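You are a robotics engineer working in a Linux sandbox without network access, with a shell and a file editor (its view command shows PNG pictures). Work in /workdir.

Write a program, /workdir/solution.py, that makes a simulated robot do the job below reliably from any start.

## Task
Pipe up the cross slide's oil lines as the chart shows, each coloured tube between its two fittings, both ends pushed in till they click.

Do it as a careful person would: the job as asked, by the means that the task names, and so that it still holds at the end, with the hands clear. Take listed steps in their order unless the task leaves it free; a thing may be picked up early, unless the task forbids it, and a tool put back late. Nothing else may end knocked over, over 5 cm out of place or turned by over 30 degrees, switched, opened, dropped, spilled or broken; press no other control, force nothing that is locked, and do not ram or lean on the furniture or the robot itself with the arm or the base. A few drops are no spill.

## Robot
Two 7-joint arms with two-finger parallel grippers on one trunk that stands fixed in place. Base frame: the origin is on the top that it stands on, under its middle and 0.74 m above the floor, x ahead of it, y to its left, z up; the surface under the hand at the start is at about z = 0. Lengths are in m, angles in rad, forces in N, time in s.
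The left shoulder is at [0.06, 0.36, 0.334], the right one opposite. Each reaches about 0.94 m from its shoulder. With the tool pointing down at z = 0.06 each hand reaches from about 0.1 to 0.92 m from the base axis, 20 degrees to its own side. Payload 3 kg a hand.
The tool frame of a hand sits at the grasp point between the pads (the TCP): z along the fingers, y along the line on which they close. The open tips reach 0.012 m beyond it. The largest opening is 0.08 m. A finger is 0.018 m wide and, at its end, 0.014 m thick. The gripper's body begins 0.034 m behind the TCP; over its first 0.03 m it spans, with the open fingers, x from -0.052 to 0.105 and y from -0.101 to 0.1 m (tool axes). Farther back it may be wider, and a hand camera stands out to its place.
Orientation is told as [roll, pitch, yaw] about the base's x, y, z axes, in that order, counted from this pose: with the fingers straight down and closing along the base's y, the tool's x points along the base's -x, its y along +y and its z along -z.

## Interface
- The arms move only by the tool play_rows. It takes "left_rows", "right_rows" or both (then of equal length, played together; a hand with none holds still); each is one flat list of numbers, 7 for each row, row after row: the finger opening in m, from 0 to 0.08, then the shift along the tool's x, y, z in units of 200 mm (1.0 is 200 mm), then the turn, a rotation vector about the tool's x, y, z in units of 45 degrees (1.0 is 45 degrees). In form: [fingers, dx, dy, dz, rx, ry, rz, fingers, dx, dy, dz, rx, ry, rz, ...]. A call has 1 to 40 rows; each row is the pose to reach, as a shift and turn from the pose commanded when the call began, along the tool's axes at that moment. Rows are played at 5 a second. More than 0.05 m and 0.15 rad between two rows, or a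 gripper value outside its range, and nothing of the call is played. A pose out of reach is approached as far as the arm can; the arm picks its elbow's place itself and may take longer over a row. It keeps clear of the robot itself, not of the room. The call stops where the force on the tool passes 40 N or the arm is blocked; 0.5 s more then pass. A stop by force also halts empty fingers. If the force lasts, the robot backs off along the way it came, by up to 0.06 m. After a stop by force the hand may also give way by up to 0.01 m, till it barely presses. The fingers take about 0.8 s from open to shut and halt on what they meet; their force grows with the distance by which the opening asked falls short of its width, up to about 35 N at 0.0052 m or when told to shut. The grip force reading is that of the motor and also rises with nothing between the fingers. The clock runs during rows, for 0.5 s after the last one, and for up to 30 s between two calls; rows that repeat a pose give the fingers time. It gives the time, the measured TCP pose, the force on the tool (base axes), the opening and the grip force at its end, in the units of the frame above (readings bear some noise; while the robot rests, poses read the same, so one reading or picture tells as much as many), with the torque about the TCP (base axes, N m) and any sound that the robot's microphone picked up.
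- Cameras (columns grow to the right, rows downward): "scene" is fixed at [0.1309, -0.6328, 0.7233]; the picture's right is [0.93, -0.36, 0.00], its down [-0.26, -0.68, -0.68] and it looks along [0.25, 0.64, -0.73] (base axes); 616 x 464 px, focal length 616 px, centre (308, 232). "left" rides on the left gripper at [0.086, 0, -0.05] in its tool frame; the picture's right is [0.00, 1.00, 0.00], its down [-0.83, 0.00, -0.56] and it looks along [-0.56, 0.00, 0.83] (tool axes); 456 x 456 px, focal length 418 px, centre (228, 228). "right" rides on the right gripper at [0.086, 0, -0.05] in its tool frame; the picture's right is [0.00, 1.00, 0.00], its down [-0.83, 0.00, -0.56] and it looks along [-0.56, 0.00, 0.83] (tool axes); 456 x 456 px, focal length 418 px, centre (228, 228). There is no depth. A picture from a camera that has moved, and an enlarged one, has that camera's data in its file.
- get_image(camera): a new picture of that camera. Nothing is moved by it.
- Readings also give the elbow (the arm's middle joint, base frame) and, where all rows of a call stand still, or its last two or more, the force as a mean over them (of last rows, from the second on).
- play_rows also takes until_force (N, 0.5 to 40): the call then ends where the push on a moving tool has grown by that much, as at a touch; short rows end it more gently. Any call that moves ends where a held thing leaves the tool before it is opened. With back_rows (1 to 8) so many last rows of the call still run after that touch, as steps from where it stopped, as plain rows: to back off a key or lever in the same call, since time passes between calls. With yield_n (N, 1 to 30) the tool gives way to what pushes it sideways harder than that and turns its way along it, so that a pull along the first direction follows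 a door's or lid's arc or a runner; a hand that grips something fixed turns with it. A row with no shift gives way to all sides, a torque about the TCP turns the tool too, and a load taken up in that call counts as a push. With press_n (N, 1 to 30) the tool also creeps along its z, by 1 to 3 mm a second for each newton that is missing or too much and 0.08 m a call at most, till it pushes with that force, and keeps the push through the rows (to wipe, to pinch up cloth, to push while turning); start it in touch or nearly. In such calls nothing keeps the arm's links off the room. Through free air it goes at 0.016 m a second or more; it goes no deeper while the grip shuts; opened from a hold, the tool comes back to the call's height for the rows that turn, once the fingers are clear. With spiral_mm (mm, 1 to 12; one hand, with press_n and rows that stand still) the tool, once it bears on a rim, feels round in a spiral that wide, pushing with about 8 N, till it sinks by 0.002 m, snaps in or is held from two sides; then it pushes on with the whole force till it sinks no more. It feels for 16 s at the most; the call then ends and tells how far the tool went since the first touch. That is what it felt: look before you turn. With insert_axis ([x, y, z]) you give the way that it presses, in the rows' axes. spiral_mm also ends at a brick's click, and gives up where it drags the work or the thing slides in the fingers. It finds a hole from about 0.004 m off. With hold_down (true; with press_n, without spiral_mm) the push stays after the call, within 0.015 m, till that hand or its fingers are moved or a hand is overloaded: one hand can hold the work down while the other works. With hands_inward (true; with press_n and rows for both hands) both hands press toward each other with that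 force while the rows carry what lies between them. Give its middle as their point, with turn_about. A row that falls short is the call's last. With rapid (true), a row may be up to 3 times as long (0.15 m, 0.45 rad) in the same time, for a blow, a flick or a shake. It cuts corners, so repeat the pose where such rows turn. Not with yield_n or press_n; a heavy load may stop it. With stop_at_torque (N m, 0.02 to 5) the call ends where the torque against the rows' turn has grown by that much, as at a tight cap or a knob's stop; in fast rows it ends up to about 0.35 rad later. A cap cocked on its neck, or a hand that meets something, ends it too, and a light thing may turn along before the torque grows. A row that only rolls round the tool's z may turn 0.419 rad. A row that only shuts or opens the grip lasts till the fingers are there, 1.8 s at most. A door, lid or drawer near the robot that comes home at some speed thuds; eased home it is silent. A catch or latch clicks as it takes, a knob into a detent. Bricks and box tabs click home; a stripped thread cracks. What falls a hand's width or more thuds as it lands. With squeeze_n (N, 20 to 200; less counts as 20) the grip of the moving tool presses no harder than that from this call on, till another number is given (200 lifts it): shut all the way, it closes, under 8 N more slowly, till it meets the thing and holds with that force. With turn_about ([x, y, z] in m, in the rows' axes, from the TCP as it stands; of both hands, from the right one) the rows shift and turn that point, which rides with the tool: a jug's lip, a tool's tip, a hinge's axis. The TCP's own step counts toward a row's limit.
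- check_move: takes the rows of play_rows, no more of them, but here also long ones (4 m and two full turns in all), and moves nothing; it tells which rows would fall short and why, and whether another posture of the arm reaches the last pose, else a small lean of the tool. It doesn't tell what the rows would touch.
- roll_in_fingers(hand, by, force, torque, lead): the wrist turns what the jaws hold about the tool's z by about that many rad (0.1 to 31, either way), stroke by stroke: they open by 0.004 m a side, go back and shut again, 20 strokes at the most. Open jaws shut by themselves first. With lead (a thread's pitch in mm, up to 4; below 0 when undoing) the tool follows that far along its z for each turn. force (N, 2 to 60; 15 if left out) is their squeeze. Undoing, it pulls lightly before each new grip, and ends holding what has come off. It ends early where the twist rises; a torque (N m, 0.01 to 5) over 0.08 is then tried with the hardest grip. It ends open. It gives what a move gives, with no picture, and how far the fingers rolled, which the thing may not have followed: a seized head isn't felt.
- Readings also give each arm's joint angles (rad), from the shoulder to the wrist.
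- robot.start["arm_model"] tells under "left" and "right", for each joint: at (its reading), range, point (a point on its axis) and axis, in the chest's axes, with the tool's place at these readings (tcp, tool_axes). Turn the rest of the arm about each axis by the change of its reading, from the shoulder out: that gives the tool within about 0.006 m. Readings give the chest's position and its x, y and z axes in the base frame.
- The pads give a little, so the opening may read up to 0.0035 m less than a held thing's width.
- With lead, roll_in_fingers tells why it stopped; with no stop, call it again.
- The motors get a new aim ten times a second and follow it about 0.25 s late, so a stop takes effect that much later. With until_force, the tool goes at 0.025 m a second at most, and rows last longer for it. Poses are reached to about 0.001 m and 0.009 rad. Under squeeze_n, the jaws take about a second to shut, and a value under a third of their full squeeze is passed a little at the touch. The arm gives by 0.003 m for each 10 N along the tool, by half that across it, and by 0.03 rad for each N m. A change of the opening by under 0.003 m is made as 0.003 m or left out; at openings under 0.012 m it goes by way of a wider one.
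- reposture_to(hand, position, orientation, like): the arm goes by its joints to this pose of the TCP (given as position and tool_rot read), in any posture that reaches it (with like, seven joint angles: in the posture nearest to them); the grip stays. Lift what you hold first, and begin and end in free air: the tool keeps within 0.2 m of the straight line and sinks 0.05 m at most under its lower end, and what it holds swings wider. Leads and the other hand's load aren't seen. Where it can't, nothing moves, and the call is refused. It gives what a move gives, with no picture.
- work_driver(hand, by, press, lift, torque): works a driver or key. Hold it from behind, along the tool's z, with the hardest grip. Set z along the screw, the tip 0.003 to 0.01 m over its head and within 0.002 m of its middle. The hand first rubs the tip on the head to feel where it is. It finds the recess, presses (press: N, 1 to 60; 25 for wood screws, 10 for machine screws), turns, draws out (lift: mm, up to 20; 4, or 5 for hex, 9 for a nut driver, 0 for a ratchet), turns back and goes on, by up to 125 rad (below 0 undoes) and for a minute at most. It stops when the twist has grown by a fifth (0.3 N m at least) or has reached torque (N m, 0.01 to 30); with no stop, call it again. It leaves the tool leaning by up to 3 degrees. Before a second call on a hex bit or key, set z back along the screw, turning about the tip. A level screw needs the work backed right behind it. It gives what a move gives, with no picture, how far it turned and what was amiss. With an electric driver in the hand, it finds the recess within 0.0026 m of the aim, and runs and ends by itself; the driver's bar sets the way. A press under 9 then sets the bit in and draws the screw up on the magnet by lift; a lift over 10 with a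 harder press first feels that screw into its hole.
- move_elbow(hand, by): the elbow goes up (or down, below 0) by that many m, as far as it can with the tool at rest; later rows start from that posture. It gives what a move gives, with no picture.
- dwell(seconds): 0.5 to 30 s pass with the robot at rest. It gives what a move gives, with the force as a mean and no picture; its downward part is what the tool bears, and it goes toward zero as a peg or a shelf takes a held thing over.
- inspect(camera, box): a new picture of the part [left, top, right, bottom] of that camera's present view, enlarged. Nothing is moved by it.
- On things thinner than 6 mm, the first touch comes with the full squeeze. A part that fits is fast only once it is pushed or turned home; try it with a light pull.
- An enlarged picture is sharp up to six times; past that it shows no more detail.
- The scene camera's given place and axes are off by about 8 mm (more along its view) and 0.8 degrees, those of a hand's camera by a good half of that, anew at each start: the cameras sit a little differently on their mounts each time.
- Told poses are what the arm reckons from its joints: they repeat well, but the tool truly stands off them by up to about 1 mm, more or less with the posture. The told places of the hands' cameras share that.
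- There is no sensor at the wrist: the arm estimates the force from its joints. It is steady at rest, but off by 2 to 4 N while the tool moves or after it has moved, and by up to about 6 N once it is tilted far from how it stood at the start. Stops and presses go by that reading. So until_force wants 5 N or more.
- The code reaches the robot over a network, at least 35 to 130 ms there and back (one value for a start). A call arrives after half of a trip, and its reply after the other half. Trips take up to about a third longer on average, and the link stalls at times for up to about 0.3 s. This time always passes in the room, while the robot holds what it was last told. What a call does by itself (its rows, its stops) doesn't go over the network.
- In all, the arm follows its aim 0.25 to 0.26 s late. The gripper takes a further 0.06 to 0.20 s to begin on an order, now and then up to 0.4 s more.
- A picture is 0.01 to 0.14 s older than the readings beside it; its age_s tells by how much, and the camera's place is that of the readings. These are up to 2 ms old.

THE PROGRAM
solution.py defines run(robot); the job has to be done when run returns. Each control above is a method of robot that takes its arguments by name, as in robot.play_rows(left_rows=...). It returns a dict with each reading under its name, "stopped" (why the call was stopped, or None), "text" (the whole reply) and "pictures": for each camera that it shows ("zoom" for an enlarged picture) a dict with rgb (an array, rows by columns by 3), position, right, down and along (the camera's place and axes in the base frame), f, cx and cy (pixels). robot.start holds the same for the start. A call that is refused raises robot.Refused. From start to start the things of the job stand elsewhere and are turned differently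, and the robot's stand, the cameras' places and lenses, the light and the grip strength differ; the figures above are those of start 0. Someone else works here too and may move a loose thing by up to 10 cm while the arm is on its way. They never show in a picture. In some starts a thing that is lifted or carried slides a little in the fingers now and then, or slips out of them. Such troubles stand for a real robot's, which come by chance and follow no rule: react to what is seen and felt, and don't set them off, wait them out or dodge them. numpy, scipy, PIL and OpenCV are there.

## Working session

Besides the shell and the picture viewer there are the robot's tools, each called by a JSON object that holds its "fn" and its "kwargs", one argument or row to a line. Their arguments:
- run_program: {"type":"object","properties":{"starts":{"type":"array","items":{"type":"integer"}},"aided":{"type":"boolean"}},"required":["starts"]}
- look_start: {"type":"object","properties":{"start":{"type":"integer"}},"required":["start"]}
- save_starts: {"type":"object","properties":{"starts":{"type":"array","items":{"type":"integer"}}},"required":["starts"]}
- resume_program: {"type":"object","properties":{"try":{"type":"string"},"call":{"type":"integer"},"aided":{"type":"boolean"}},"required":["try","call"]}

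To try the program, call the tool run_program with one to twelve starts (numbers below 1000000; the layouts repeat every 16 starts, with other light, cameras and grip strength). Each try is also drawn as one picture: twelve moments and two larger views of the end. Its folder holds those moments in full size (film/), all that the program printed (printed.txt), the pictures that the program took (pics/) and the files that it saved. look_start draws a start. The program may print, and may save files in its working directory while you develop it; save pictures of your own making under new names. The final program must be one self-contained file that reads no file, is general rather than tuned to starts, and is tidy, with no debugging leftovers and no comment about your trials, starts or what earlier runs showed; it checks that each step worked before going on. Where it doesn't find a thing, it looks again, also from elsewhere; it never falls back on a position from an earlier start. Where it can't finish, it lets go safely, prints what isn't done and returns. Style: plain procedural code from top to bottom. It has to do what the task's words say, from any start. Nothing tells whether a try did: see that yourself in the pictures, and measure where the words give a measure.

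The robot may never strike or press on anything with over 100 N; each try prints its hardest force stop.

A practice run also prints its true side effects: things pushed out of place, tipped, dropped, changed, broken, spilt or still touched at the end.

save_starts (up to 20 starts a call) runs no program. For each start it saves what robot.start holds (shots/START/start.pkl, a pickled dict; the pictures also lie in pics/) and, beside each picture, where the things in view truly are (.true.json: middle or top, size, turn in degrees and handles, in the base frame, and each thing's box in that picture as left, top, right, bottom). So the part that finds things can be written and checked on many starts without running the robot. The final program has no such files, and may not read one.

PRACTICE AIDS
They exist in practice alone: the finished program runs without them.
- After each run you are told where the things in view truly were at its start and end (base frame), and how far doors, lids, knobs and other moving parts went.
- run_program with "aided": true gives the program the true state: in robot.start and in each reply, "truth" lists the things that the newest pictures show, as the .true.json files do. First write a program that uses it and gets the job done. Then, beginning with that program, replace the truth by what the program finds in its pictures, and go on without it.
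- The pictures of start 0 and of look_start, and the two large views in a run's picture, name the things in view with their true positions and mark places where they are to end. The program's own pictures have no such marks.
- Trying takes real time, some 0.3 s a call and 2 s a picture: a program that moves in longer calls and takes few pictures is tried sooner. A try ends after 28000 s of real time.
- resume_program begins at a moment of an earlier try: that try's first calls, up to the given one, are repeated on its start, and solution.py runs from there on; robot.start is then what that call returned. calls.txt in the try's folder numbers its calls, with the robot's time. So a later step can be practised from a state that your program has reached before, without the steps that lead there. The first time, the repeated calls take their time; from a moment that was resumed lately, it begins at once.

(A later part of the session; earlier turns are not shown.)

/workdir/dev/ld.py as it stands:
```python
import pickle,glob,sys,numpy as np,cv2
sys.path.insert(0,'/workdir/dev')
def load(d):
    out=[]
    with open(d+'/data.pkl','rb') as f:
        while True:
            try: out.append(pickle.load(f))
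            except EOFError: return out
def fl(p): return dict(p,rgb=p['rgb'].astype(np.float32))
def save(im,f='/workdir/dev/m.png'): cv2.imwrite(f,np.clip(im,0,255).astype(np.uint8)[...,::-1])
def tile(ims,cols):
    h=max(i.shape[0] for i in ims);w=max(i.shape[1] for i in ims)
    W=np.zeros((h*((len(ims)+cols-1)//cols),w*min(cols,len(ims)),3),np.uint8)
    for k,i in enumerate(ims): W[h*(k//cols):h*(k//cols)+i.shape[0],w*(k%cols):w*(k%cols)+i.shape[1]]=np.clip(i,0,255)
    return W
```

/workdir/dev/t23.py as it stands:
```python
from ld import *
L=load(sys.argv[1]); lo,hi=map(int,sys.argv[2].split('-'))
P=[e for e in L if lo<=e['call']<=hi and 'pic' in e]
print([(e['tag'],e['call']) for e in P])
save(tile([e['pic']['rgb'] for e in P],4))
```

View /workdir/dev/m.png

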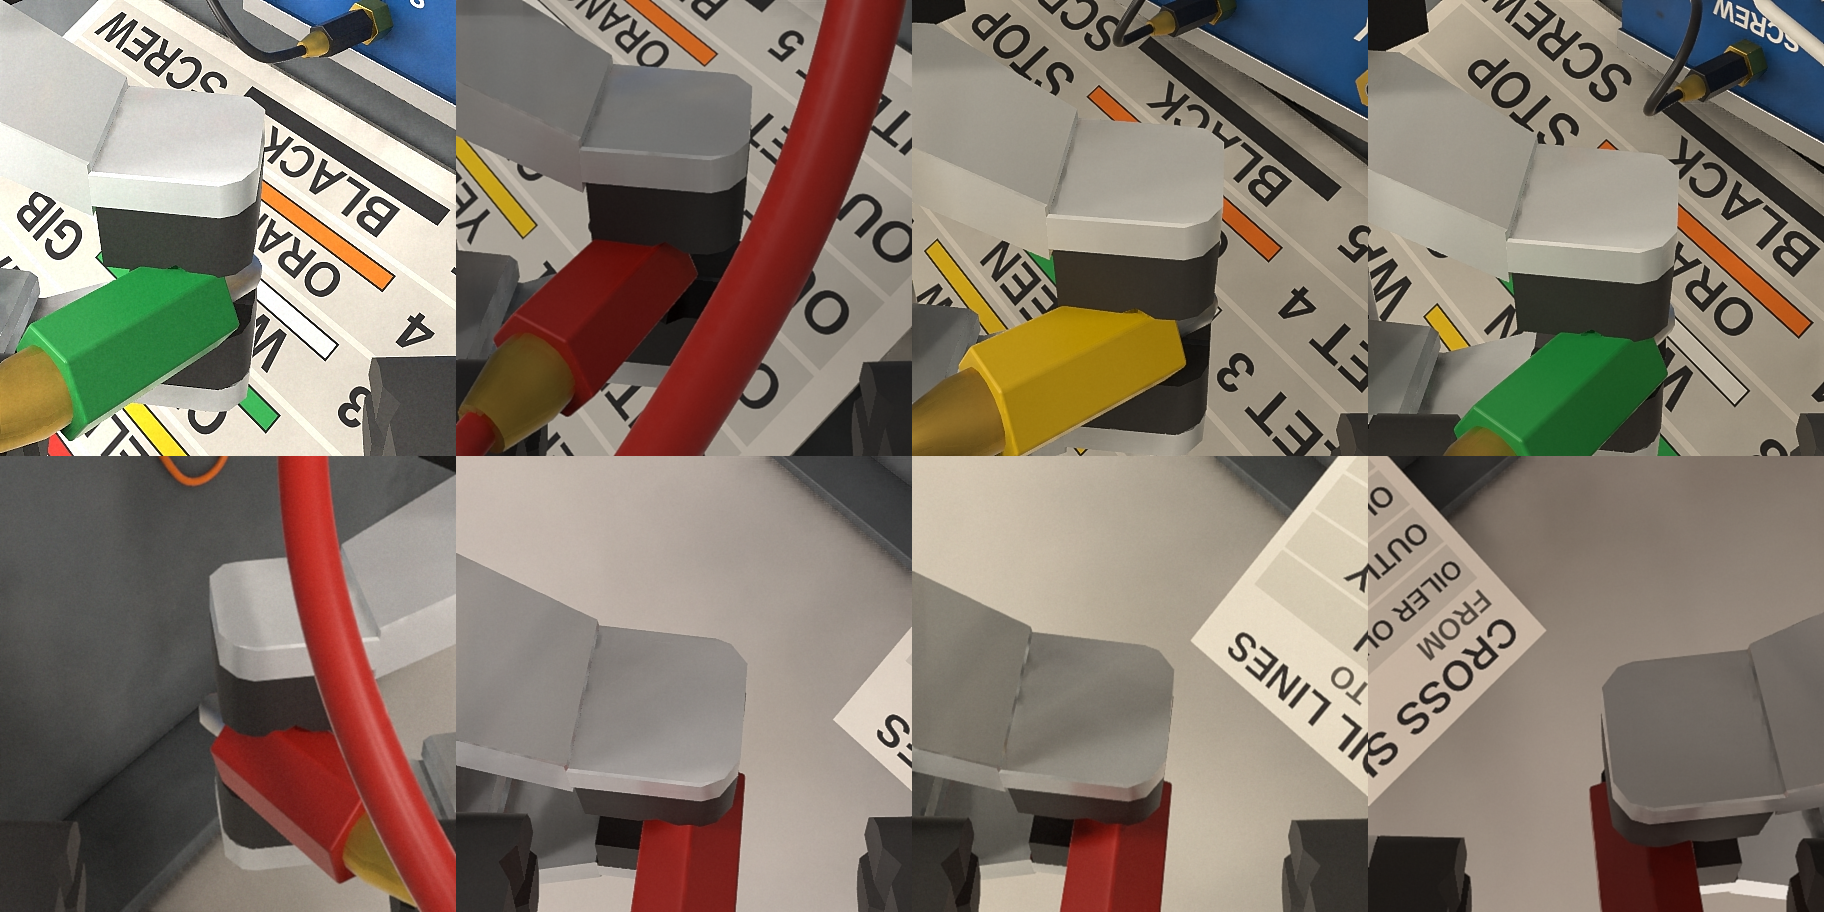

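```bash
cd /workdir/dev; python att.py ../runs/031_start{64,66,68,69,70,72,73,75,77,78,79} | sed -E 's/(w01[0-9]) w01[0-9]/\1/' | grep -v nostudy | cut -c1-150
```

```text
## /031_start64
[34 55] yellow 1 r:shift(0.35,0.0)@0.193,0.227,y-0.4 w012 spot[.172,.048]
[55 114] yellow 1 l:GIVE(0.00,0.0)@0.175,0.042,y-4.4 w012 w012 spot[.175,-.071] nosnap spot[.255,-.160]
[97 230] yellow 1 r:shift(0.00,0.0)@0.282,-0.166,y1.3 w012 spot[.419,-.283]
[115 265] yellow 1 l:GIVE(0.00,0.0)@0.412,-0.296,y-4.4 w012 w011 spot[.312,-.085] SNAP
[153 352] yellow WAY l:GIVE(0.25,0.0)@0.322,0.005,y-3.8 w012 w012 SNAP
[187 428] black 5 l:GIVE(0.25,0.0)@0.134,-0.074,y0.0 w012 w011 spot[.378,-.223] SNAP
[222 501] black SCREW l:shift(0.00,0.3)@0.427,-0.232,y-3.6 w011 spot[.324,-.170]
[242 544] black SCREW l:GIVE(0.00,0.0)@0.354,-0.193,y-3.8 w012 w012 SNAP
[316 708] orange 4 r:tube(0.00,0.0)@0.332,0.287,y0.0 w002 w002 spot[.192,.045]
[343 770] orange 4 l:neck(0.00,0.3)@0.216,-0.054,y-2.8 w003 w002 spot[.348,-.252]
[363 816] orange 4 l:GIVE(0.00,0.0)@0.358,-0.256,y-3.8 w011 w012 spot[.346,-.197] nosnap SNAP
[409 926] orange STOP r:GIVE(0.00,0.0)@0.365,-0.220,y1.7 w012 w012 nosnap SNAP
[445 1007] red OUT l:GIVE(0.00,0.0)@0.150,-0.118,y-0.6 w012 w017 spot[.275,-.158]
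[471 1067] red OUT l:shift(0.00,0.0)@0.260,-0.190,y-3.8 w012 spot[.399,-.307]
[491 1108] red OUT l:GIVE(0.00,0.0)@0.410,-0.307,y-3.1 w012 w018 spot[.326,-.344]
[521 1189] red OUT l:GIVE(0.00,0.0)@0.407,-0.267,y-1.5 w012 w011 spot[.156,.118] SNAP
[557 1269] red IN r:shift(0.00,0.0)@0.202,0.127,y1.5 w012 spot[.175,.088]
[575 1301] red IN r:shift(0.00,0.3)@0.183,0.086,y1.6 w012 spot[.175,.088]
[593 1334] red IN r:shift(0.00,0.3)@0.182,0.085,y1.6 w012 spot[.175,.088]
[611 1368] red IN l:shift(0.00,-0.3)@0.177,0.087,y0.5 w011 spot[.445,.444]
[630 1408] red IN l:GIVE(0.00,0.0)@0.430,0.442,y-1.5 w011 w012 SNAP
[661 1472] green 2 l:GIVE(0.25,0.0)@0.236,-0.244,y0.4 w012 w011 spot[.312,-.125] SNAP
[698 1550] green GIB r:GIVE(0.00,0.0)@0.330,-0.146,y1.5 w011 w012 SNAP
[729 1615] white 3 l:GIVE(0.00,0.0)@0.252,0.565,y0.4 w012 w011 spot[.312,-.165] SNAP
[763 1685] white NUT r:GIVE(0.00,0.0)@0.324,-0.181,y1.5 w012 w012 SNAP check
## /031_start66
[34 54] yellow 1 l:shift(0.70,0.0)@0.205,0.310,y0.2 w012 spot[.179,.091]
[54 108] yellow 1 l:GIVE(0.00,0.0)@0.234,0.116,y-3.1 w012 w011 spot[.194,-.006] SNAP
[100 207] yellow WAY r:GIVE(0.00,0.0)@0.209,-0.013,y0.8 w012 w011 SNAP
[131 270] black 5 l:GIVE(0.00,0.0)@0.344,-0.057,y-0.2 w012 w011 spot[.396,-.187] SNAP
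[165 337] black SCREW r:GIVE(0.00,0.0)@0.422,-0.227,y1.7 w012 w012 SNAP
[196 400] red OUT r:GIVE(0.25,0.0)@0.229,-0.161,y0.0 w012 w010 spot[.536,.51] SNAP
[231 475] red IN l:shift(0.35,-0.3)@0.501,0.462,y-2.7 w012 spot[.344,.489]
[249 510] red IN l:shift(0.00,0.0)@0.356,0.489,y-1.3 w012 spot[.567,.492]
[267 542] red IN l:GIVE(0.00,0.0)@0.578,0.499,y-2.3 w012 w011 SNAP
[298 608] white 3 l:shift(0.70,0.0)@0.213,0.499,y-0.4 w012 spot[.439,.601]
[318 649] white 3 l:GIVE(0.00,0.0)@0.441,0.622,y-2.5 w011 w012 spot[.328,-.119] SNAP
[355 728] white NUT r:GIVE(0.00,0.0)@0.351,-0.133,y1.7 w012 w011 SNAP
[386 791] orange 4 l:GIVE(0.00,0.0)@0.287,0.538,y-0.2 w012 w011 spot[.362,-.156] SNAP
[420 859] orange STOP r:GIVE(0.00,0.0)@0.372,-0.169,y1.7 w011 w012 SNAP
[451 920] green 2 l:GIVE(0.00,0.0)@0.307,-0.264,y-0.4 w012 w011 spot[.194,-.046] SNAP
[487 996] green GIB r:GIVE(0.00,0.0)@0.234,-0.042,y0.6 w012 w011 SNAP check
## /031_start68
[34 54] black 5 l:GIVE(0.00,0.0)@0.256,-0.172,y0.4 high5
[45 90] black 5 l:GIVE(0.00,0.0)@0.273,-0.219,y0.4 w012 w011 spot[.346,-.337] SNAP
[79 158] black SCREW r:GIVE(0.00,0.0)@0.390,-0.361,y2.7 w011 w013 SNAP
[116 229] yellow 1 r:shift(0.35,0.0)@0.196,0.208,y-0.2 w012 spot[.171,-.010]
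[136 270] yellow 1 r:shift(0.35,0.0)@0.167,-0.003,y1.0 w012 spot[.275,.219]
[154 305] yellow 1 r:GIVE(0.00,0.0)@0.256,0.174,y2.3 w012 w011 spot[.379,.285] SNAP
[192 392] yellow WAY l:GIVE(0.25,0.0)@0.413,0.274,y-1.9 w012 w011 SNAP
[223 453] red OUT r:shift(0.70,0.0)@0.230,-0.336,y0.4 w012 spot[.381,-.432]
[241 487] red OUT r:GIVE(0.00,0.0)@0.385,-0.450,y1.7 w013 w011 spot[.421,.381] nosnap SNAP
[282 577] red IN l:GIVE(0.00,0.0)@0.420,0.405,y-2.1 w011 w012 SNAP
[318 650] orange 4 l:neck(0.70,0.0)@0.222,0.309,y0.2 w002 w002 spot[.373,.418]
[337 685] orange 4 l:GIVE(0.00,0.0)@0.347,0.435,y-1.9 w012 w011 spot[.346,-.297] SNAP
[372 759] orange STOP l:GIVE(0.00,0.0)@0.397,-0.248,y-3.6 w012 w011 SNAP
[405 831] white 3 l:GIVE(0.00,0.0)@0.366,0.313,y0.2 w012 w011 spot[.312,-.265] SNAP
[440 901] white NUT r:GIVE(0.00,0.0)@0.384,-0.297,y1.9 w012 w011 SNAP
[470 966] green 2 r:GIVE(0.25,0.0)@0.302,-0.484,y0.6 w012 w011 spot[.312,.266] SNAP
[506 1039] green GIB l:GIVE(0.25,0.0)@0.318,0.276,y-1.5 w012 w011 nosnap SNAP check
[599 1130] white HOME NUT w013
[610 1170] green HOME GIB w011 check
## /031_start69
[32 54] black 5 l:GIVE(0.00,0.0)@0.305,-0.123,y0.4 w012 w011 spot[.395,-.286] THUD SNAP
[66 142] black SCREW r:GIVE(0.00,0.0)@0.415,-0.306,y1.9 w012 w011 SNAP
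[96 204] yellow 1 r:GIVE(0.25,0.0)@0.208,0.191,y-0.2 w012 w011 spot[.397,.348] SNAP
[131 280] yellow WAY l:GIVE(0.00,0.0)@0.419,0.383,y-1.9 w012 w011 SNAP
[161 344] red OUT r:GIVE(0.00,0.0)@0.345,-0.195,y-1.3 w012 w011 spot[.402,.433] SNAP
[197 422] red IN l:GIVE(0.00,0.0)@0.438,0.454,y-1.7 w012 w012 SNAP
[228 488] green 2 r:shift(0.70,0.0)@0.221,-0.305,y0.6 w012 spot[.420,-.395]
[246 524] green 2 r:GIVE(0.00,0.0)@0.411,-0.406,y1.9 w011 w012 spot[.362,-.175] SNAP
[281 599] green GIB l:shift(0.00,3.1)@0.339,-0.109,y-0.8 w011 spot[.208,-.070]
[299 633] green GIB r:GIVE(0.00,0.0)@0.208,-0.082,y1.5 w012 w012 SNAP
[331 710] orange 4 l:shift(0.35,0.0)@0.297,0.436,y-0.6 w012 spot[.459,.363]
[349 744] orange 4 l:GIVE(0.00,0.0)@0.468,0.372,y-2.5 w012 w011 spot[.396,-.246] SNAP
[385 821] orange STOP r:GIVE(0.00,0.0)@0.401,-0.260,y1.7 w011 w012 SNAP
[416 886] white 3 l:GIVE(0.00,0.0)@0.388,0.509,y-0.4 w012 w011 spot[.362,-.215] SNAP
[450 957] white NUT r:GIVE(0.00,0.0)@0.380,-0.234,y1.7 w012 w012 SNAP check
## /031_start70
[34 53] red OUT r:GIVE(0.25,0.0)@0.187,-0.126,y0.2 w012 w011 spot[.402,.433] SNAP
[69 146] red IN l:GIVE(0.00,0.0)@0.421,0.468,y-1.7 w011 w013 SNAP
[100 210] yellow 1 r:GIVE(0.00,0.0)@0.312,0.249,y-0.4 w012 w011 spot[.397,.347] SNAP
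[137 293] yellow WAY l:shift(0.00,-0.7)@0.411,0.398,y-2.8 w012 spot[.21,-.080]
[157 332] yellow WAY r:GIVE(0.00,0.0)@0.210,-0.087,y1.0 w012 w011 SNAP
[189 402] black 5 l:GIVE(0.00,0.0)@0.414,-0.206,y0.2 w012 w011 spot[.363,-.296] SNAP
[225 479] black SCREW r:GIVE(0.00,0.0)@0.415,-0.322,y2.1 w011 w013 SNAP
[255 540] orange 4 l:GIVE(0.00,0.0)@0.423,0.350,y-0.2 w012 w011 spot[.397,-.247] nosnap SNAP
[295 624] orange STOP l:GIVE(0.00,0.0)@0.450,-0.235,y-3.8 w012 w011 SNAP
[330 700] green 2 r:shift(0.70,0.0)@0.247,-0.368,y0.4 w012 spot[.462,-.399]
[349 735] green 2 r:GIVE(0.00,0.0)@0.333,-0.450,y1.3 w012 w011 spot[.397,.307] SNAP
[384 808] green GIB l:GIVE(0.00,0.0)@0.395,0.354,y-1.3 w012 w011 SNAP
[414 867] white 3 l:GIVE(0.25,0.0)@0.273,0.477,y-0.4 w012 w011 spot[.363,-.216] SNAP
[450 940] white NUT r:GIVE(0.00,0.0)@0.380,-0.241,y1.0 w013 w011 nosnap SNAP check
## /031_start72
[34 52] black 5 r:GIVE(0.00,0.0)@0.246,-0.082,y0.6 w012 w011 spot[.293,-.298] SNAP
[69 144] black SCREW r:GIVE(0.25,0.0)@0.283,-0.246,y1.3 w011 w012 SNAP
[103 212] yellow 1 r:GIVE(0.25,0.0)@0.178,0.138,y0.2 w012 w011 spot[.429,.335] SNAP
[138 284] yellow WAY l:GIVE(0.00,0.0)@0.444,0.377,y-2.1 w012 w011 SNAP
[168 343] red OUT r:GIVE(0.25,0.0)@0.227,-0.158,y-0.2 w012 w011 spot[.505,.423] SNAP
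[202 413] red IN l:GIVE(0.00,0.0)@0.492,0.380,y-2.5 w012 w012 SNAP
[275 567] orange 4 r:tube(0.00,0.0)@0.325,0.330,y0.2 w003 w002 spot[.184,.087]
[302 625] orange 4 l:shift(0.70,0.0)@0.206,0.247,y-1.7 w012 spot[.434,.351]
[321 664] orange 4 l:GIVE(0.00,0.0)@0.424,0.368,y-2.1 w012 w011 spot[.396,-.247] SNAP
[356 736] orange STOP r:GIVE(0.00,0.0)@0.421,-0.253,y1.9 w011 w012 SNAP
[386 795] green 2 l:GIVE(0.00,0.0)@0.342,-0.338,y-0.4 w012 w011 spot[.362,-.175] nosnap SNAP
[428 882] green GIB r:GIVE(0.00,0.0)@0.373,-0.206,y1.5 w012 w011 SNAP
[459 944] white 3 l:GIVE(0.00,0.0)@0.301,0.534,y-0.6 w012 w011 spot[.328,-.219] SNAP
[493 1012] white NUT r:GIVE(0.00,0.0)@0.335,-0.229,y1.5 w012 w011 nosnap SNAP check
[587 1105] yellow HOME WAY w011 check
## /031_start73
[34 56] yellow 1 l:GIVE(0.00,0.0)@0.347,0.282,y-0.4 w012 w011 spot[.312,-.135] SNAP
[68 139] yellow WAY r:GIVE(0.00,0.0)@0.367,-0.173,y1.9 w012 w012 SNAP
[99 203] orange 4 l:shift(0.70,0.0)@0.217,0.292,y0.2 w012 spot[.379,.364]
[118 238] orange 4 l:shift(0.00,0.0)@0.351,0.395,y-2.1 w012 spot[.53,.421]
[137 275] orange 4 r:GIVE(0.25,0.0)@0.294,0.324,y-0.4 w012 w011 spot[.346,-.247] SNAP
[174 354] orange STOP l:neck(0.00,0.3)@0.294,-0.143,y-3.8 w003 w002 spot[.250,-.188]
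[195 400] orange STOP l:GIVE(0.00,0.0)@0.255,-0.195,y-4.4 w012 w011 SNAP
[228 474] black 5 l:GIVE(0.00,0.0)@0.296,-0.210,y-0.2 w012 w011 spot[.379,-.274] SNAP
[263 546] black SCREW l:shift(0.00,0.7)@0.434,-0.281,y-3.5 w022 w012 spot[.325,-.220]
[283 590] black SCREW l:shift(0.00,-0.3)@0.331,-0.221,y-4.3 w012 spot[.158,.092]
[307 654] black SCREW l:GIVE(0.00,0.0)@0.171,0.069,y-0.8 w012 w012 SNAP
[338 717] red OUT l:shift(0.70,0.0)@0.221,-0.308,y0.0 w012 spot[.165,-.094]
[357 756] red OUT r:GIVE(0.00,0.0)@0.174,-0.092,y4.0 w012 w011 spot[.420,.431] SNAP
[394 842] red IN l:GIVE(0.00,0.0)@0.416,0.462,y-1.5 w011 w012 SNAP
[425 904] white 3 l:GIVE(0.00,0.0)@0.330,0.467,y0.2 w012 w011 spot[.313,-.215] SNAP
[461 977] white NUT r:GIVE(0.00,0.0)@0.326,-0.253,y1.7 w012 w011 SNAP
[492 1039] green 2 l:GIVE(0.00,0.0)@0.322,-0.340,y0.4 w012 w011 spot[.346,-.167] SNAP
[528 1117] green GIB r:GIVE(0.00,0.0)@0.378,-0.192,y1.5 w012 w013 SNAP check
## /031_start75
[34 53] yellow 1 l:shift(0.70,0.0)@0.232,0.262,y-0.6 w012 spot[.177,.049]
[53 106] yellow 1 l:GIVE(0.00,0.0)@0.181,0.052,y-3.8 w012 w012 spot[.165,-.087] SNAP
[90 187] yellow WAY r:GIVE(0.00,0.0)@0.180,-0.093,y0.6 w012 w011 SNAP
[121 249] black 5 l:GIVE(0.25,0.0)@0.189,-0.177,y0.2 w012 w011 spot[.396,-.288] SNAP
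[155 321] black SCREW r:GIVE(0.00,0.0)@0.399,-0.272,y1.7 w011 w012 SNAP
[185 380] orange 4 l:GIVE(0.00,0.0)@0.355,0.273,y0.0 w012 w011 spot[.396,-.248] SNAP
[219 446] orange STOP l:GIVE(0.00,0.0)@0.461,-0.256,y-3.8 w011 w012 SNAP
[252 520] red OUT r:GIVE(0.00,0.0)@0.413,-0.232,y0.0 w012 w011 spot[.504,.422] SNAP
[286 589] red IN l:GIVE(0.00,0.0)@0.488,0.426,y-2.9 w012 w011 SNAP POP check
[360 674] red IN l:shift(0.35,3.1)@0.331,0.208,y-2.3 w012 spot[.191,.099]
[378 712] red IN r:neck(0.00,0.3)@0.310,0.212,y1.4 high4 w002 w002 spot[.191,.099]
[398 755] red IN w011 POP spot[.504,.422] SNAP
[429 818] red IN l:shift(0.00,0.7)@0.425,0.287,y-1.6 w011 spot[.458,.362]
[453 860] red IN l:GIVE(0.00,0.0)@0.447,0.349,y-1.9 w011 w012 SNAP
[484 924] white 3 l:shift(0.35,0.0)@0.274,0.460,y-0.4 w012 spot[.491,.460]
[504 963] white 3 l:GIVE(0.00,0.0)@0.496,0.468,y-2.3 w012 w011 spot[.362,-.216] SNAP
[539 1034] white NUT r:GIVE(0.00,0.0)@0.387,-0.242,y1.5 w012 w011 SNAP
[570 1095] green 2 l:GIVE(0.00,0.0)@0.354,-0.316,y-0.4 w012 w011 spot[.362,-.176] SNAP
[606 1169] green GIB r:GIVE(0.00,0.0)@0.412,-0.203,y1.5 w011 w012 SNAP check
## /031_start77
[36 66] black 5 l:GIVE(0.25,0.0)@0.125,-0.118,y-0.0 w012 w011 spot[.345,-.287] SNAP
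[70 161] black SCREW l:GIVE(0.00,0.0)@0.378,-0.326,y-4.4 w012 w011 SNAP
[104 238] yellow 1 r:shift(0.70,0.0)@0.193,0.287,y0.2 w012 spot[.172,.108]
[124 281] yellow 1 r:GIVE(0.00,0.0)@0.166,0.102,y1.3 w012 w011 spot[.379,.334] SNAP
[158 352] yellow WAY l:GIVE(0.25,0.0)@0.430,0.321,y-2.5 w011 w012 nosnap SNAP
[196 445] red OUT r:GIVE(0.00,0.0)@0.337,-0.233,y0.0 w012 w017 spot[.300,-.169]
[222 509] red OUT r:GIVE(0.00,0.0)@0.304,-0.209,y1.0 w012 w017 spot[.181,-.104]
[248 575] red OUT r:GIVE(0.00,0.0)@0.239,-0.103,y4.2 w012 w011 spot[.487,.408] SNAP
[284 657] red IN l:GIVE(0.00,0.0)@0.434,0.279,y-0.8 w012 w012 SNAP
[315 719] orange 4 l:shift(0.70,0.0)@0.212,0.414,y-0.2 w012 spot[.383,.364]
[336 761] orange 4 l:GIVE(0.00,0.0)@0.390,0.367,y-2.5 w012 w011 spot[.346,-.247] SNAP
[372 838] orange STOP r:GIVE(0.00,0.0)@0.382,-0.294,y1.7 w012 w012 nosnap SNAP
[409 921] green 2 r:GIVE(0.25,0.0)@0.322,-0.404,y0.6 w012 w011 spot[.312,.316] SNAP
[444 994] green GIB r:GIVE(0.00,0.0)@0.326,0.347,y4.4 w012 w012 SNAP
[478 1071] white 3 l:GIVE(0.00,0.0)@0.337,0.488,y0.2 w012 w011 spot[.312,-.216] SNAP
[512 1141] white NUT r:GIVE(0.25,0.0)@0.305,-0.233,y1.5 w012 w011 SNAP check
## /031_start78
[32 52] black 5 l:GIVE(0.00,0.0)@0.248,-0.036,y0.4 w012 THUD w011 spot[.395,-.187] SNAP
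[66 137] black SCREW l:GIVE(0.00,0.0)@0.423,-0.207,y-4.2 w012 w011 SNAP
[99 210] orange 4 l:GIVE(0.25,0.0)@0.322,0.396,y-0.2 w012 w011 spot[.362,-.156] SNAP
[135 282] orange STOP l:GIVE(0.00,0.0)@0.417,-0.158,y-4.0 w012 w011 nosnap SNAP
[175 375] yellow 1 l:shift(0.35,0.3)@0.283,0.384,y0.3 w012 spot[.493,.516]
[195 413] yellow 1 l:GIVE(0.00,0.0)@0.496,0.529,y-1.9 w012 w011 spot[.193,-.006] SNAP
[230 484] yellow WAY r:GIVE(0.00,0.0)@0.194,-0.011,y0.8 w012 w011 SNAP
[261 547] red OUT r:GIVE(0.00,0.0)@0.280,-0.128,y0.6 w012 w011 spot[.333,.516] SNAP
[296 621] red IN l:GIVE(0.25,0.0)@0.372,0.513,y-1.5 w012 w011 SNAP
[327 686] white 3 l:GIVE(0.00,0.0)@0.387,0.532,y0.4 w012 w011 spot[.193,-.086] SNAP
[363 759] white NUT r:GIVE(0.00,0.0)@0.213,-0.109,y1.0 w012 w011 nosnap nosnap SNAP
[406 857] green 2 l:shift(0.70,0.0)@0.201,-0.252,y0.0 w012 spot[.419,-.251]
[427 902] green 2 l:GIVE(0.00,0.0)@0.412,-0.238,y-2.3 w012 w011 spot[.193,-.046] SNAP
[465 985] green GIB r:GIVE(0.00,0.0)@0.220,-0.073,y1.0 w012 w011 SNAP check
## /031_start79
[34 56] black 5 l:GIVE(0.00,0.0)@0.344,-0.064,y0.2 w012 w011 spot[.396,-.187] SNAP
[68 141] black SCREW r:GIVE(0.00,0.0)@0.414,-0.198,y1.9 w011 w013 SNAP
[98 203] orange 4 r:shift(0.35,0.0)@0.256,0.381,y-0.4 w012 spot[.228,.133]
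[117 243] orange 4 r:GIVE(0.00,0.0)@0.224,0.127,y1.0 w013 w011 spot[.396,-.147] SNAP
[151 313] orange STOP l:shift(0.00,0.3)@0.360,-0.131,y-4.0 w012 spot[.229,-.065]
[171 357] orange STOP r:GIVE(0.00,0.0)@0.226,-0.059,y1.3 w012 w012 SNAP
[203 425] yellow 1 l:GIVE(0.00,0.0)@0.374,0.431,y-0.4 w012 w011 spot[.194,-.006] SNAP
[237 493] yellow WAY r:GIVE(0.00,0.0)@0.200,-0.002,y0.6 w012 w012 SNAP
[268 558] red OUT r:GIVE(0.25,0.0)@0.185,-0.129,y0.0 w012 w011 spot[.333,.517] SNAP
[303 635] red IN l:GIVE(0.00,0.0)@0.372,0.527,y-1.7 w012 w011 SNAP
[333 702] white 3 l:GIVE(0.00,0.0)@0.390,0.598,y-0.6 w012 w011 spot[.328,-.119] SNAP
[369 778] white NUT r:GIVE(0.00,0.0)@0.328,-0.135,y1.3 w012 w011 SNAP
[400 842] green 2 l:GIVE(0.00,0.0)@0.284,-0.134,y-4.4 w012 w011 spot[.194,-.046] SNAP
[439 932] green GIB r:GIVE(0.00,0.0)@0.228,-0.062,y0.6 w012 w011 SNAP check
```

```bash
cd /workdir/dev; awk -F'[][ ]' '$2>=296 && $2<=366' ../runs/031_start75/log.txt | cut -c1-250; grep -l "heard: pop" ../runs/028*/log.txt ../runs/030*/log.txt | while read f; do echo $f; grep -B2 "heard: pop" $f | cut -c1-200; done; python t23.py ../runs/031_start75 286-380
```

```text
[296 609] left fingers 0.0 0.0129 17.4 [-1.4, -0.9, 0.9]
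[297 610] left fingers 0.0 0.0129 17.8 [-1.4, -0.9, 0.9]
[298 612] left to [0.4887, 0.4264, 0.1234, -2.9322, 0.0] miss [0, 0, 0, -2, -3, 0] q [-0.89, 0.11, 0.71, 2.62, -0.16, 0.45, -2.97] F [-0.2, -0.8, 0.4] w 0.0129  
[299 617] left to [0.4769, 0.1912, 0.2229, -1.5708, -0.8203] miss [1, 1, 2, 0, -1, -3] q [-0.67, -0.14, 0.81, 2.56, 1.2, 1.0, -2.29] F [-0.5, -1.6, 0.4] w 0.0129  
[300 622] right to [0.5268, 0.1221, 0.2727, 0.0, 0.0] miss [0, 0, 0, 0, 0, 3] q [0.36, 0.3, 0.4, 2.01, 1.2, 0.55, -0.27] F [2.0, -3.2, 0.0] w 0.04  
[301 624] right to [0.4768, 0.1681, 0.2341, 0.0, 0.0] miss [0, 0, -1, -2, 0, 1] q [0.42, 0.38, 0.49, 2.02, 1.34, 0.39, -0.36] F [2.0, -3.0, -1.0] w 0.04  
[303 626] right fingers 0.0 0.0115 25.8 [1.8, -3.8, 1.2]
[304 628] left fingers 0.026 0.0258 0.1 [-1.0, -1.5, 0.1]
[305 629] left to [0.4769, 0.2715, 0.2541, -1.5708, -0.8203] miss [0, 0, -1, -2, -2, 0] q [-0.8, -0.22, 0.7, 2.55, 1.07, 1.21, -2.33] F [-0.6, -1.5, -0.7] w 0.0258  
[306 634] left to [0.4, 0.58, 0.38, 0.0, 0.5985] miss [0, 0, 1, 2, -3, 0] q [-1.88, -0.53, 1.24, 2.07, 0.08, 1.71, -0.81] F [-1.8, -0.1, 1.1] w 0.0795  
[307 638] left repostured [-0.23, -0.12, -0.21, 2.06, -0.26, 1.76, -0.4] [0.4005, 0.5802, 0.3799, 0.0028, 0.599, -0.0041] None
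[308 640] right to [0.3189, 0.1497, 0.166, 0.0, 0.0] miss [0, 0, 1, 3, 5, 5] q [1.08, 0.3, 0.02, 2.14, 0.0, 0.7, 1.09] F [1.7, -0.9, 0.1] w 0.0115  
[309 642] right to [0.3189, 0.1497, 0.073, 0.0, 0.0] miss [0, 0, -1, 3, 2, -1] q [1.08, 0.5, 0.02, 2.13, -0.02, 0.52, 1.11] F [-0.1, -1.7, 0.1] w 0.0115  
[311 644] right to [0.3189, 0.1497, 0.062, 0.0, 0.0] miss [0, 0, 2, -5, 1, -2] q [1.08, 0.52, 0.02, 2.13, -0.01, 0.5, 1.12] F [1.0, -0.2, 0.9] w 0.0115  
[312 648] PRESS IN -2.4 ['the right : [-0.0005, 0.0001, -0.0069]', 'heard: snap'] [-0.9, 0.2, -1.3] 0.0115
[313 649] right fingers 0.026 0.0263 0.1 [1.6, 0.5, -0.2]
[314 651] right to [0.318, 0.15, 0.0747, -0.007, -0.018] miss [0, 0, 0, 0, 0, 0] q [1.1, 0.49, 0.0, 2.14, -0.03, 0.51, 1.14] F [1.8, -1.5, -2.0] w 0.0266  
[315 652] right fingers 0.04 0.0403 0.0 [1.9, -0.9, -1.9]
[316 654] right to [0.318, 0.15, 0.1347, -0.007, -0.018] miss [1, 1, -1, 0, -1, 6] q [1.1, 0.36, 0.01, 2.15, -0.03, 0.62, 1.14] F [1.6, 2.9, -6.9] w 0.0403  
[317 656] right to [0.318, 0.15, 0.2147, -0.007, -0.018] miss [0, 0, 1, 0, 3, -9] q [1.09, 0.21, 0.02, 2.11, -0.03, 0.82, 1.13] F [0.2, 0.9, -1.0] w 0.0406  ['heard: pop']
[318 656] scene seated [] [0.3181, 0.1499, 0.2159, -0.0072]
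[319 659] right to [0.2919, -0.0728, 0.2623, 0.9, -0.2] miss [0, 0, 0, 2, -2, 5] q [1.06, -0.57, -0.2, 2.87, -0.17, 0.63, 0.11] F [0.3, -0.9, -0.3] w 0.0801  
[329 662] right to [0.2717, 0.0135, 0.2833, 0.3, -0.05] miss [1, 0, -1, 2, 3, -7] q [1.02, -0.31, 0.04, 2.54, -0.03, 0.87, 0.78] F [0.1, -1.0, -1.4] w 0.0801  
[339 666] right to [0.4, -0.58, 0.38, 0.0, 0.5985] miss [-3, -1, -2, -3, -1, 6] q [0.64, -0.25, -1.0, 2.06, -0.37, 1.8, -0.26] F [-1.6, -0.7, -0.9] w 0.0801  
[340 668] right repostured [-0.17, -0.13, -0.26, 2.06, -0.27, 1.76, -0.39] [0.4, -0.58, 0.3801, -0.0009, 0.597, -0.0017] None
[341 672] left to [0.2717, 0.0862, 0.2833, -0.3, -0.05] miss [0, 0, 0, -2, 3, 0] q [0.38, -0.7, 0.56, 2.77, 0.39, 0.98, 0.31] F [-0.8, -0.5, 0.7] w 0.0795  
[351 674] left to [0.3106, 0.1573, 0.2623, -0.9, -0.2] miss [-1, -1, 0, -1, 0, 5] q [0.48, -0.77, 0.23, 2.99, 0.3, 0.74, -0.44] F [-0.6, -0.6, 0.4] w 0.0795  
[360 674] CHECK 1:0.49/0.0 WAY:0.53/0.0 5:0.52/0.0 SCREW:0.61/0.0 4:0.47/-0.5 STOP:0.51/0.0 OUT:0.52/0.0 IN:0.09/2.5
[360 674] ===== red IN
[361 680] left to [0.5121, 0.4233, 0.3602, 0.0, 0.5985] miss [0, 2, -1, 6, 4, -4] q [-0.14, 0.09, 0.02, 1.84, -0.06, 1.8, -0.1] F [-2.0, -1.1, 0.8] w 0.0795  
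[362 680] see red plug_score [([0.329, 0.207], 48, 0.54)]
[362 680] grasp left [-0.002, 0.35, 3.142, 0.026, 2.046] [0.3308, 0.2085, 0.0158, -2.3038, 0.35] hind 0.0 room 0.0032 reach 0.0313
[363 684] left to [0.3724, 0.207, 0.1562, 0.0, 0.5985] miss [0, -1, 0, -5, 1, 0] q [0.1, 0.05, 0.26, 2.49, 0.2, 1.18, 0.22] F [-1.5, 0.4, 0.5] w 0.0795  
[364 684] study [('red', [0.3325, 0.212], 46, 0.73)] []
[365 690] left to [0.348, 0.2059, 0.2265, -2.3387, 0.0] miss [0, 0, -1, 0, 6, 2] q [0.61, -0.54, -0.13, 2.9, -0.1, 0.78, -1.77] F [-0.9, -0.8, 0.8] w 0.0255  
../runs/028_start32/log.txt
[386 844] right to [0.3701, 0.2334, 0.0607, 0.0, -0.3491] miss [0, 0, 1, 1, -5, 2] q [0.99, 0.72, 0.15, 1.79, -0.77, 0.61, 1.72] F [-0.1, -1.4, 5.7] w 0.0256  
[387 846] right fingers 0.0 0.0112 41.3 [0.0, 0.9, 4.9]
[388 848] right to [0.3699, 0.2339, 0.0915, 0.001, -0.354] miss [0, 0, -1, 1, -2, -6] q [0.98, 0.66, 0.17, 1.8, -0.74, 0.65, 1.69] F [-0.5, -0.1, -0.2] w 0.0112  ['heard: pop']
../runs/028_start38/log.txt
[81 181] right to [0.4193, 0.1853, 0.0606, 0.0, -0.3491] miss [0, 0, 0, -4, 4, 0] q [0.62, 0.73, 0.43, 1.85, -1.03, 0.66, 1.78] F [0.2, 1.0, 2.2] w 0.0262  
[82 182] right fingers 0.0 0.011 38.3 [-0.5, 2.3, 2.4]
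[83 184] right to [0.4193, 0.185, 0.0902, -0.002, -0.345] miss [0, 0, 0, 0, 0, 0] q [0.6, 0.67, 0.46, 1.87, -0.99, 0.68, 1.74] F [-1.1, 0.5, -0.4] w 0.011  ['heard: pop']
--
[210 455] left to [0.3189, 0.1101, 0.0559, -1.0, 0.0] miss [0, 0, 0, 0, 4, -1] q [0.4, 0.18, 0.28, 2.82, -0.32, 0.16, -0.0] F [1.2, -0.4, 2.0] w 0.0264  
[211 456] left fingers 0.0 0.011 38.3 [1.7, -0.2, 2.2]
[212 458] left to [0.3188, 0.1101, 0.0865, -1.0, 0.004] miss [-1, 0, -1, 0, 0, 0] q [0.32, 0.06, 0.42, 2.84, -0.09, 0.25, -0.17] F [0.7, 1.4, 0.7] w 0.011  ['heard: pop']
../runs/028_start39/log.txt
[333 716] right to [0.4205, 0.2303, 0.0607, 0.6, -0.3491] miss [0, 0, 0, 4, 2, 5] q [0.6, 0.81, 0.44, 1.77, -1.04, 0.46, 1.17] F [0.1, 1.0, 2.5] w 0.0264  ['stops so far: 1, the hardest at 68 N']
[334 717] right fingers 0.0 0.0112 37.7 [-0.4, 0.2, 3.7]
[335 720] right to [0.4198, 0.2301, 0.0912, 0.6057, -0.349] miss [0, 0, 0, 0, -2, 0] q [0.57, 0.75, 0.48, 1.81, -0.99, 0.49, 1.13] F [-0.2, 2.2, -0.7] w 0.0112  ['heard: pop', 'stops so far: 1, the ha
../runs/028_start41/log.txt
[388 873] right to [0.3699, 0.1852, 0.0607, 0.0, -0.3491] miss [1, 0, -1, -1, -5, 2] q [0.6, 0.71, 0.52, 1.92, -1.13, 0.7, 1.92] F [-2.2, -1.1, -0.5] w 0.0256  
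[389 874] right fingers 0.0 0.011 43.8 [-1.1, -1.2, 1.5]
[390 876] right to [0.3708, 0.1856, 0.0909, -0.002, -0.356] miss [-1, 0, 0, 1, 2, 2] q [0.57, 0.64, 0.55, 1.95, -1.07, 0.72, 1.87] F [-0.5, -0.5, -1.6] w 0.011  ['heard: pop']
--
[419 937] right to [0.3712, 0.181, 0.0607, 0.6, -0.3491] miss [0, 0, 1, 3, 7, 4] q [-1.41, -0.74, 2.56, 2.06, 0.81, 0.22, -0.05] F [0.7, -2.0, 1.1] w 0.0256  
[420 938] right fingers 0.0 0.0124 44.1 [0.7, -0.5, 0.0]
[421 941] right to [0.3713, 0.1812, 0.0907, 0.6067, -0.34] miss [0, 0, 0, -1, -4, 0] q [-1.34, -0.7, 2.47, 2.09, 0.76, 0.27, -0.01] F [0.0, -0.9, -2.0] w 0.0124  ['heard: pop']
../runs/028_start45/log.txt
[310 686] right to [0.3691, 0.1845, 0.0607, 0.0, -0.3491] miss [1, 0, 1, 0, -2, -7] q [0.58, 0.71, 0.54, 1.92, -1.13, 0.72, 1.91] F [0.9, 0.1, 3.0] w 0.0262  
[311 688] right fingers 0.0 0.0114 25.3 [-0.2, 0.0, 3.1]
[312 690] right to [0.3691, 0.185, 0.0916, -0.0004, -0.352] miss [0, -1, 0, 1, 3, 0] q [0.55, 0.65, 0.58, 1.95, -1.07, 0.74, 1.86] F [1.2, 0.6, -0.9] w 0.0112  ['heard: pop']
../runs/030_start48/log.txt
[151 328] REGRIP 1 0.013 20.1 [0.9, -2.7, 0.5] None [1.0, -1.0, 2.0, -5.0, 0.0, 2.0]
[152 329] right fingers 0.0 0.0122 35.1 [-0.3, -4.9, 5.1]
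[153 331] right to [0.27, 0.159, 0.0832, 0.995, 0.002] miss [0, 1, -1, 0, -2, 2] q [0.59, 0.54, 0.57, 2.15, -0.53, 0.58, 0.55] F [0.3, -0.8, -2.0] w 0.0114  ['heard: pop']
--
[189 420] REGRIP 1 0.0114 20.5 [0.0, -1.6, 0.2] None [0.0, 0.0, 2.0, 1.0, -3.0, 3.0]
[190 421] right fingers 0.0 0.011 35.1 [0.0, -1.6, 0.3]
[191 423] right to [0.2695, 0.1599, 0.0825, 1.001, -0.003] miss [0, -1, -1, 0, 0, 0] q [0.61, 0.53, 0.55, 2.16, -0.51, 0.57, 0.53] F [-0.6, -1.9, -1.6] w 0.011  ['heard: pop']
../runs/030_start53/log.txt
[238 526] REGRIP OUT 0.0114 17.8 [-0.6, 0.2, 4.1] None [0.0, 0.0, 1.0, -0.0, -2.0, 2.0]
[239 528] right fingers 0.0 0.0114 17.9 [-0.5, 0.5, 4.1]
[240 530] right to [0.4203, 0.1826, 0.0862, 0.3497, -0.351] miss [1, 0, -1, 0, 0, 1] q [0.65, 0.64, 0.34, 1.94, -0.96, 0.46, 1.4] F [-0.9, -0.5, -0.8] w 0.0114  ['heard: pop']
--
[270 594] REGRIP OUT 0.0114 17.3 [0.0, -0.9, 4.4] None [-0.0, 1.0, 1.0, -2.0, 0.0, 0.0]
[271 595] right fingers 0.0 0.0114 17.4 [0.0, -0.9, 4.5]
[272 597] right to [0.4199, 0.1831, 0.0864, 0.347, -0.351] miss [0, 0, -1, 0, 2, 0] q [0.42, 0.71, 0.6, 1.92, -1.17, 0.59, 1.49] F [-0.8, -0.4, -1.3] w 0.0114  ['heard: pop']
--
[320 712] left to [0.3198, 0.1502, 0.0748, -0.009, -0.002] miss [0, 1, 0, 0, 0, 0] q [-0.26, 0.08, 0.84, 2.91, -0.33, 0.18, 0.9] F [-0.1, -0.9, -1.9] w 0.0262  
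[321 714] left fingers 0.04 0.0402 0.0 [-0.1, -1.2, -1.3]
[322 716] left to [0.3198, 0.1502, 0.1348, -0.009, -0.002] miss [0, -1, 0, 0, 0, -2] q [-0.12, -0.31, 0.95, 2.91, 0.58, 0.48, 0.27] F [0.0, -0.5, -1.8] w 0.0403  ['heard: pop']
../runs/030_start57/log.txt
[458 945] REGRIP OUT 0.0116 16.6 [-1.0, -0.5, -2.5] None [0.0, -0.0, -0.0, -1.0, 1.0, -5.0]
[459 947] left fingers 0.0 0.0112 28.4 [-1.0, -0.7, -2.4]
[460 948] left to [0.3707, 0.1875, 0.0855, -0.3507, -0.348] miss [0, 0, 0, 0, 0, 0] q [-1.62, -0.24, 2.41, 2.65, 2.32, 0.01, -1.84] F [-0.2, -0.3, -2.6] w 0.0112  ['heard: pop']
../runs/030_start59/log.txt
[391 859] REGRIP OUT 0.0131 17.5 [4.6, -2.1, -1.8] None [0.0, 1.0, 1.0, -2.0, -11.0, -8.0]
[392 860] right fingers 0.0 0.0131 17.5 [3.8, -1.1, -2.0]
[393 862] right to [0.4201, 0.1837, 0.0864, 0.3475, -0.36] miss [1, -1, -1, -2, 8, 1] q [0.67, 0.64, 0.32, 1.94, -0.96, 0.47, 1.4] F [2.6, -0.9, -2.0] w 0.0123  ['heard: pop']
../runs/030_start63/log.txt
[224 457] right to [0.4083, -0.1781, 0.2635, 1.923, -0.005] miss [1, 1, 0, 1, 0, 0] q [0.01, -0.42, 0.48, 2.65, 0.25, 0.88, -1.64] F [-0.7, 1.4, -0.2] w 0.0258  
[224 457] ===== orange STOP
[225 461] right to [0.4481, -0.1662, 0.3602, 0.0, 0.5985] miss [0, 0, 0, 2, -1, -6] q [-0.41, -0.01, 0.78, 1.97, 0.2, 1.74, 0.34] F [-0.8, 2.2, 0.1] w 0.08  ['heard: pop']
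[('look', 288), ('study', 290), ('fromQ', 302), ('hover', 310), ('whole', 320), ('whole', 330), ('whole', 342), ('whole', 352), ('look', 362), ('study', 364)]
```

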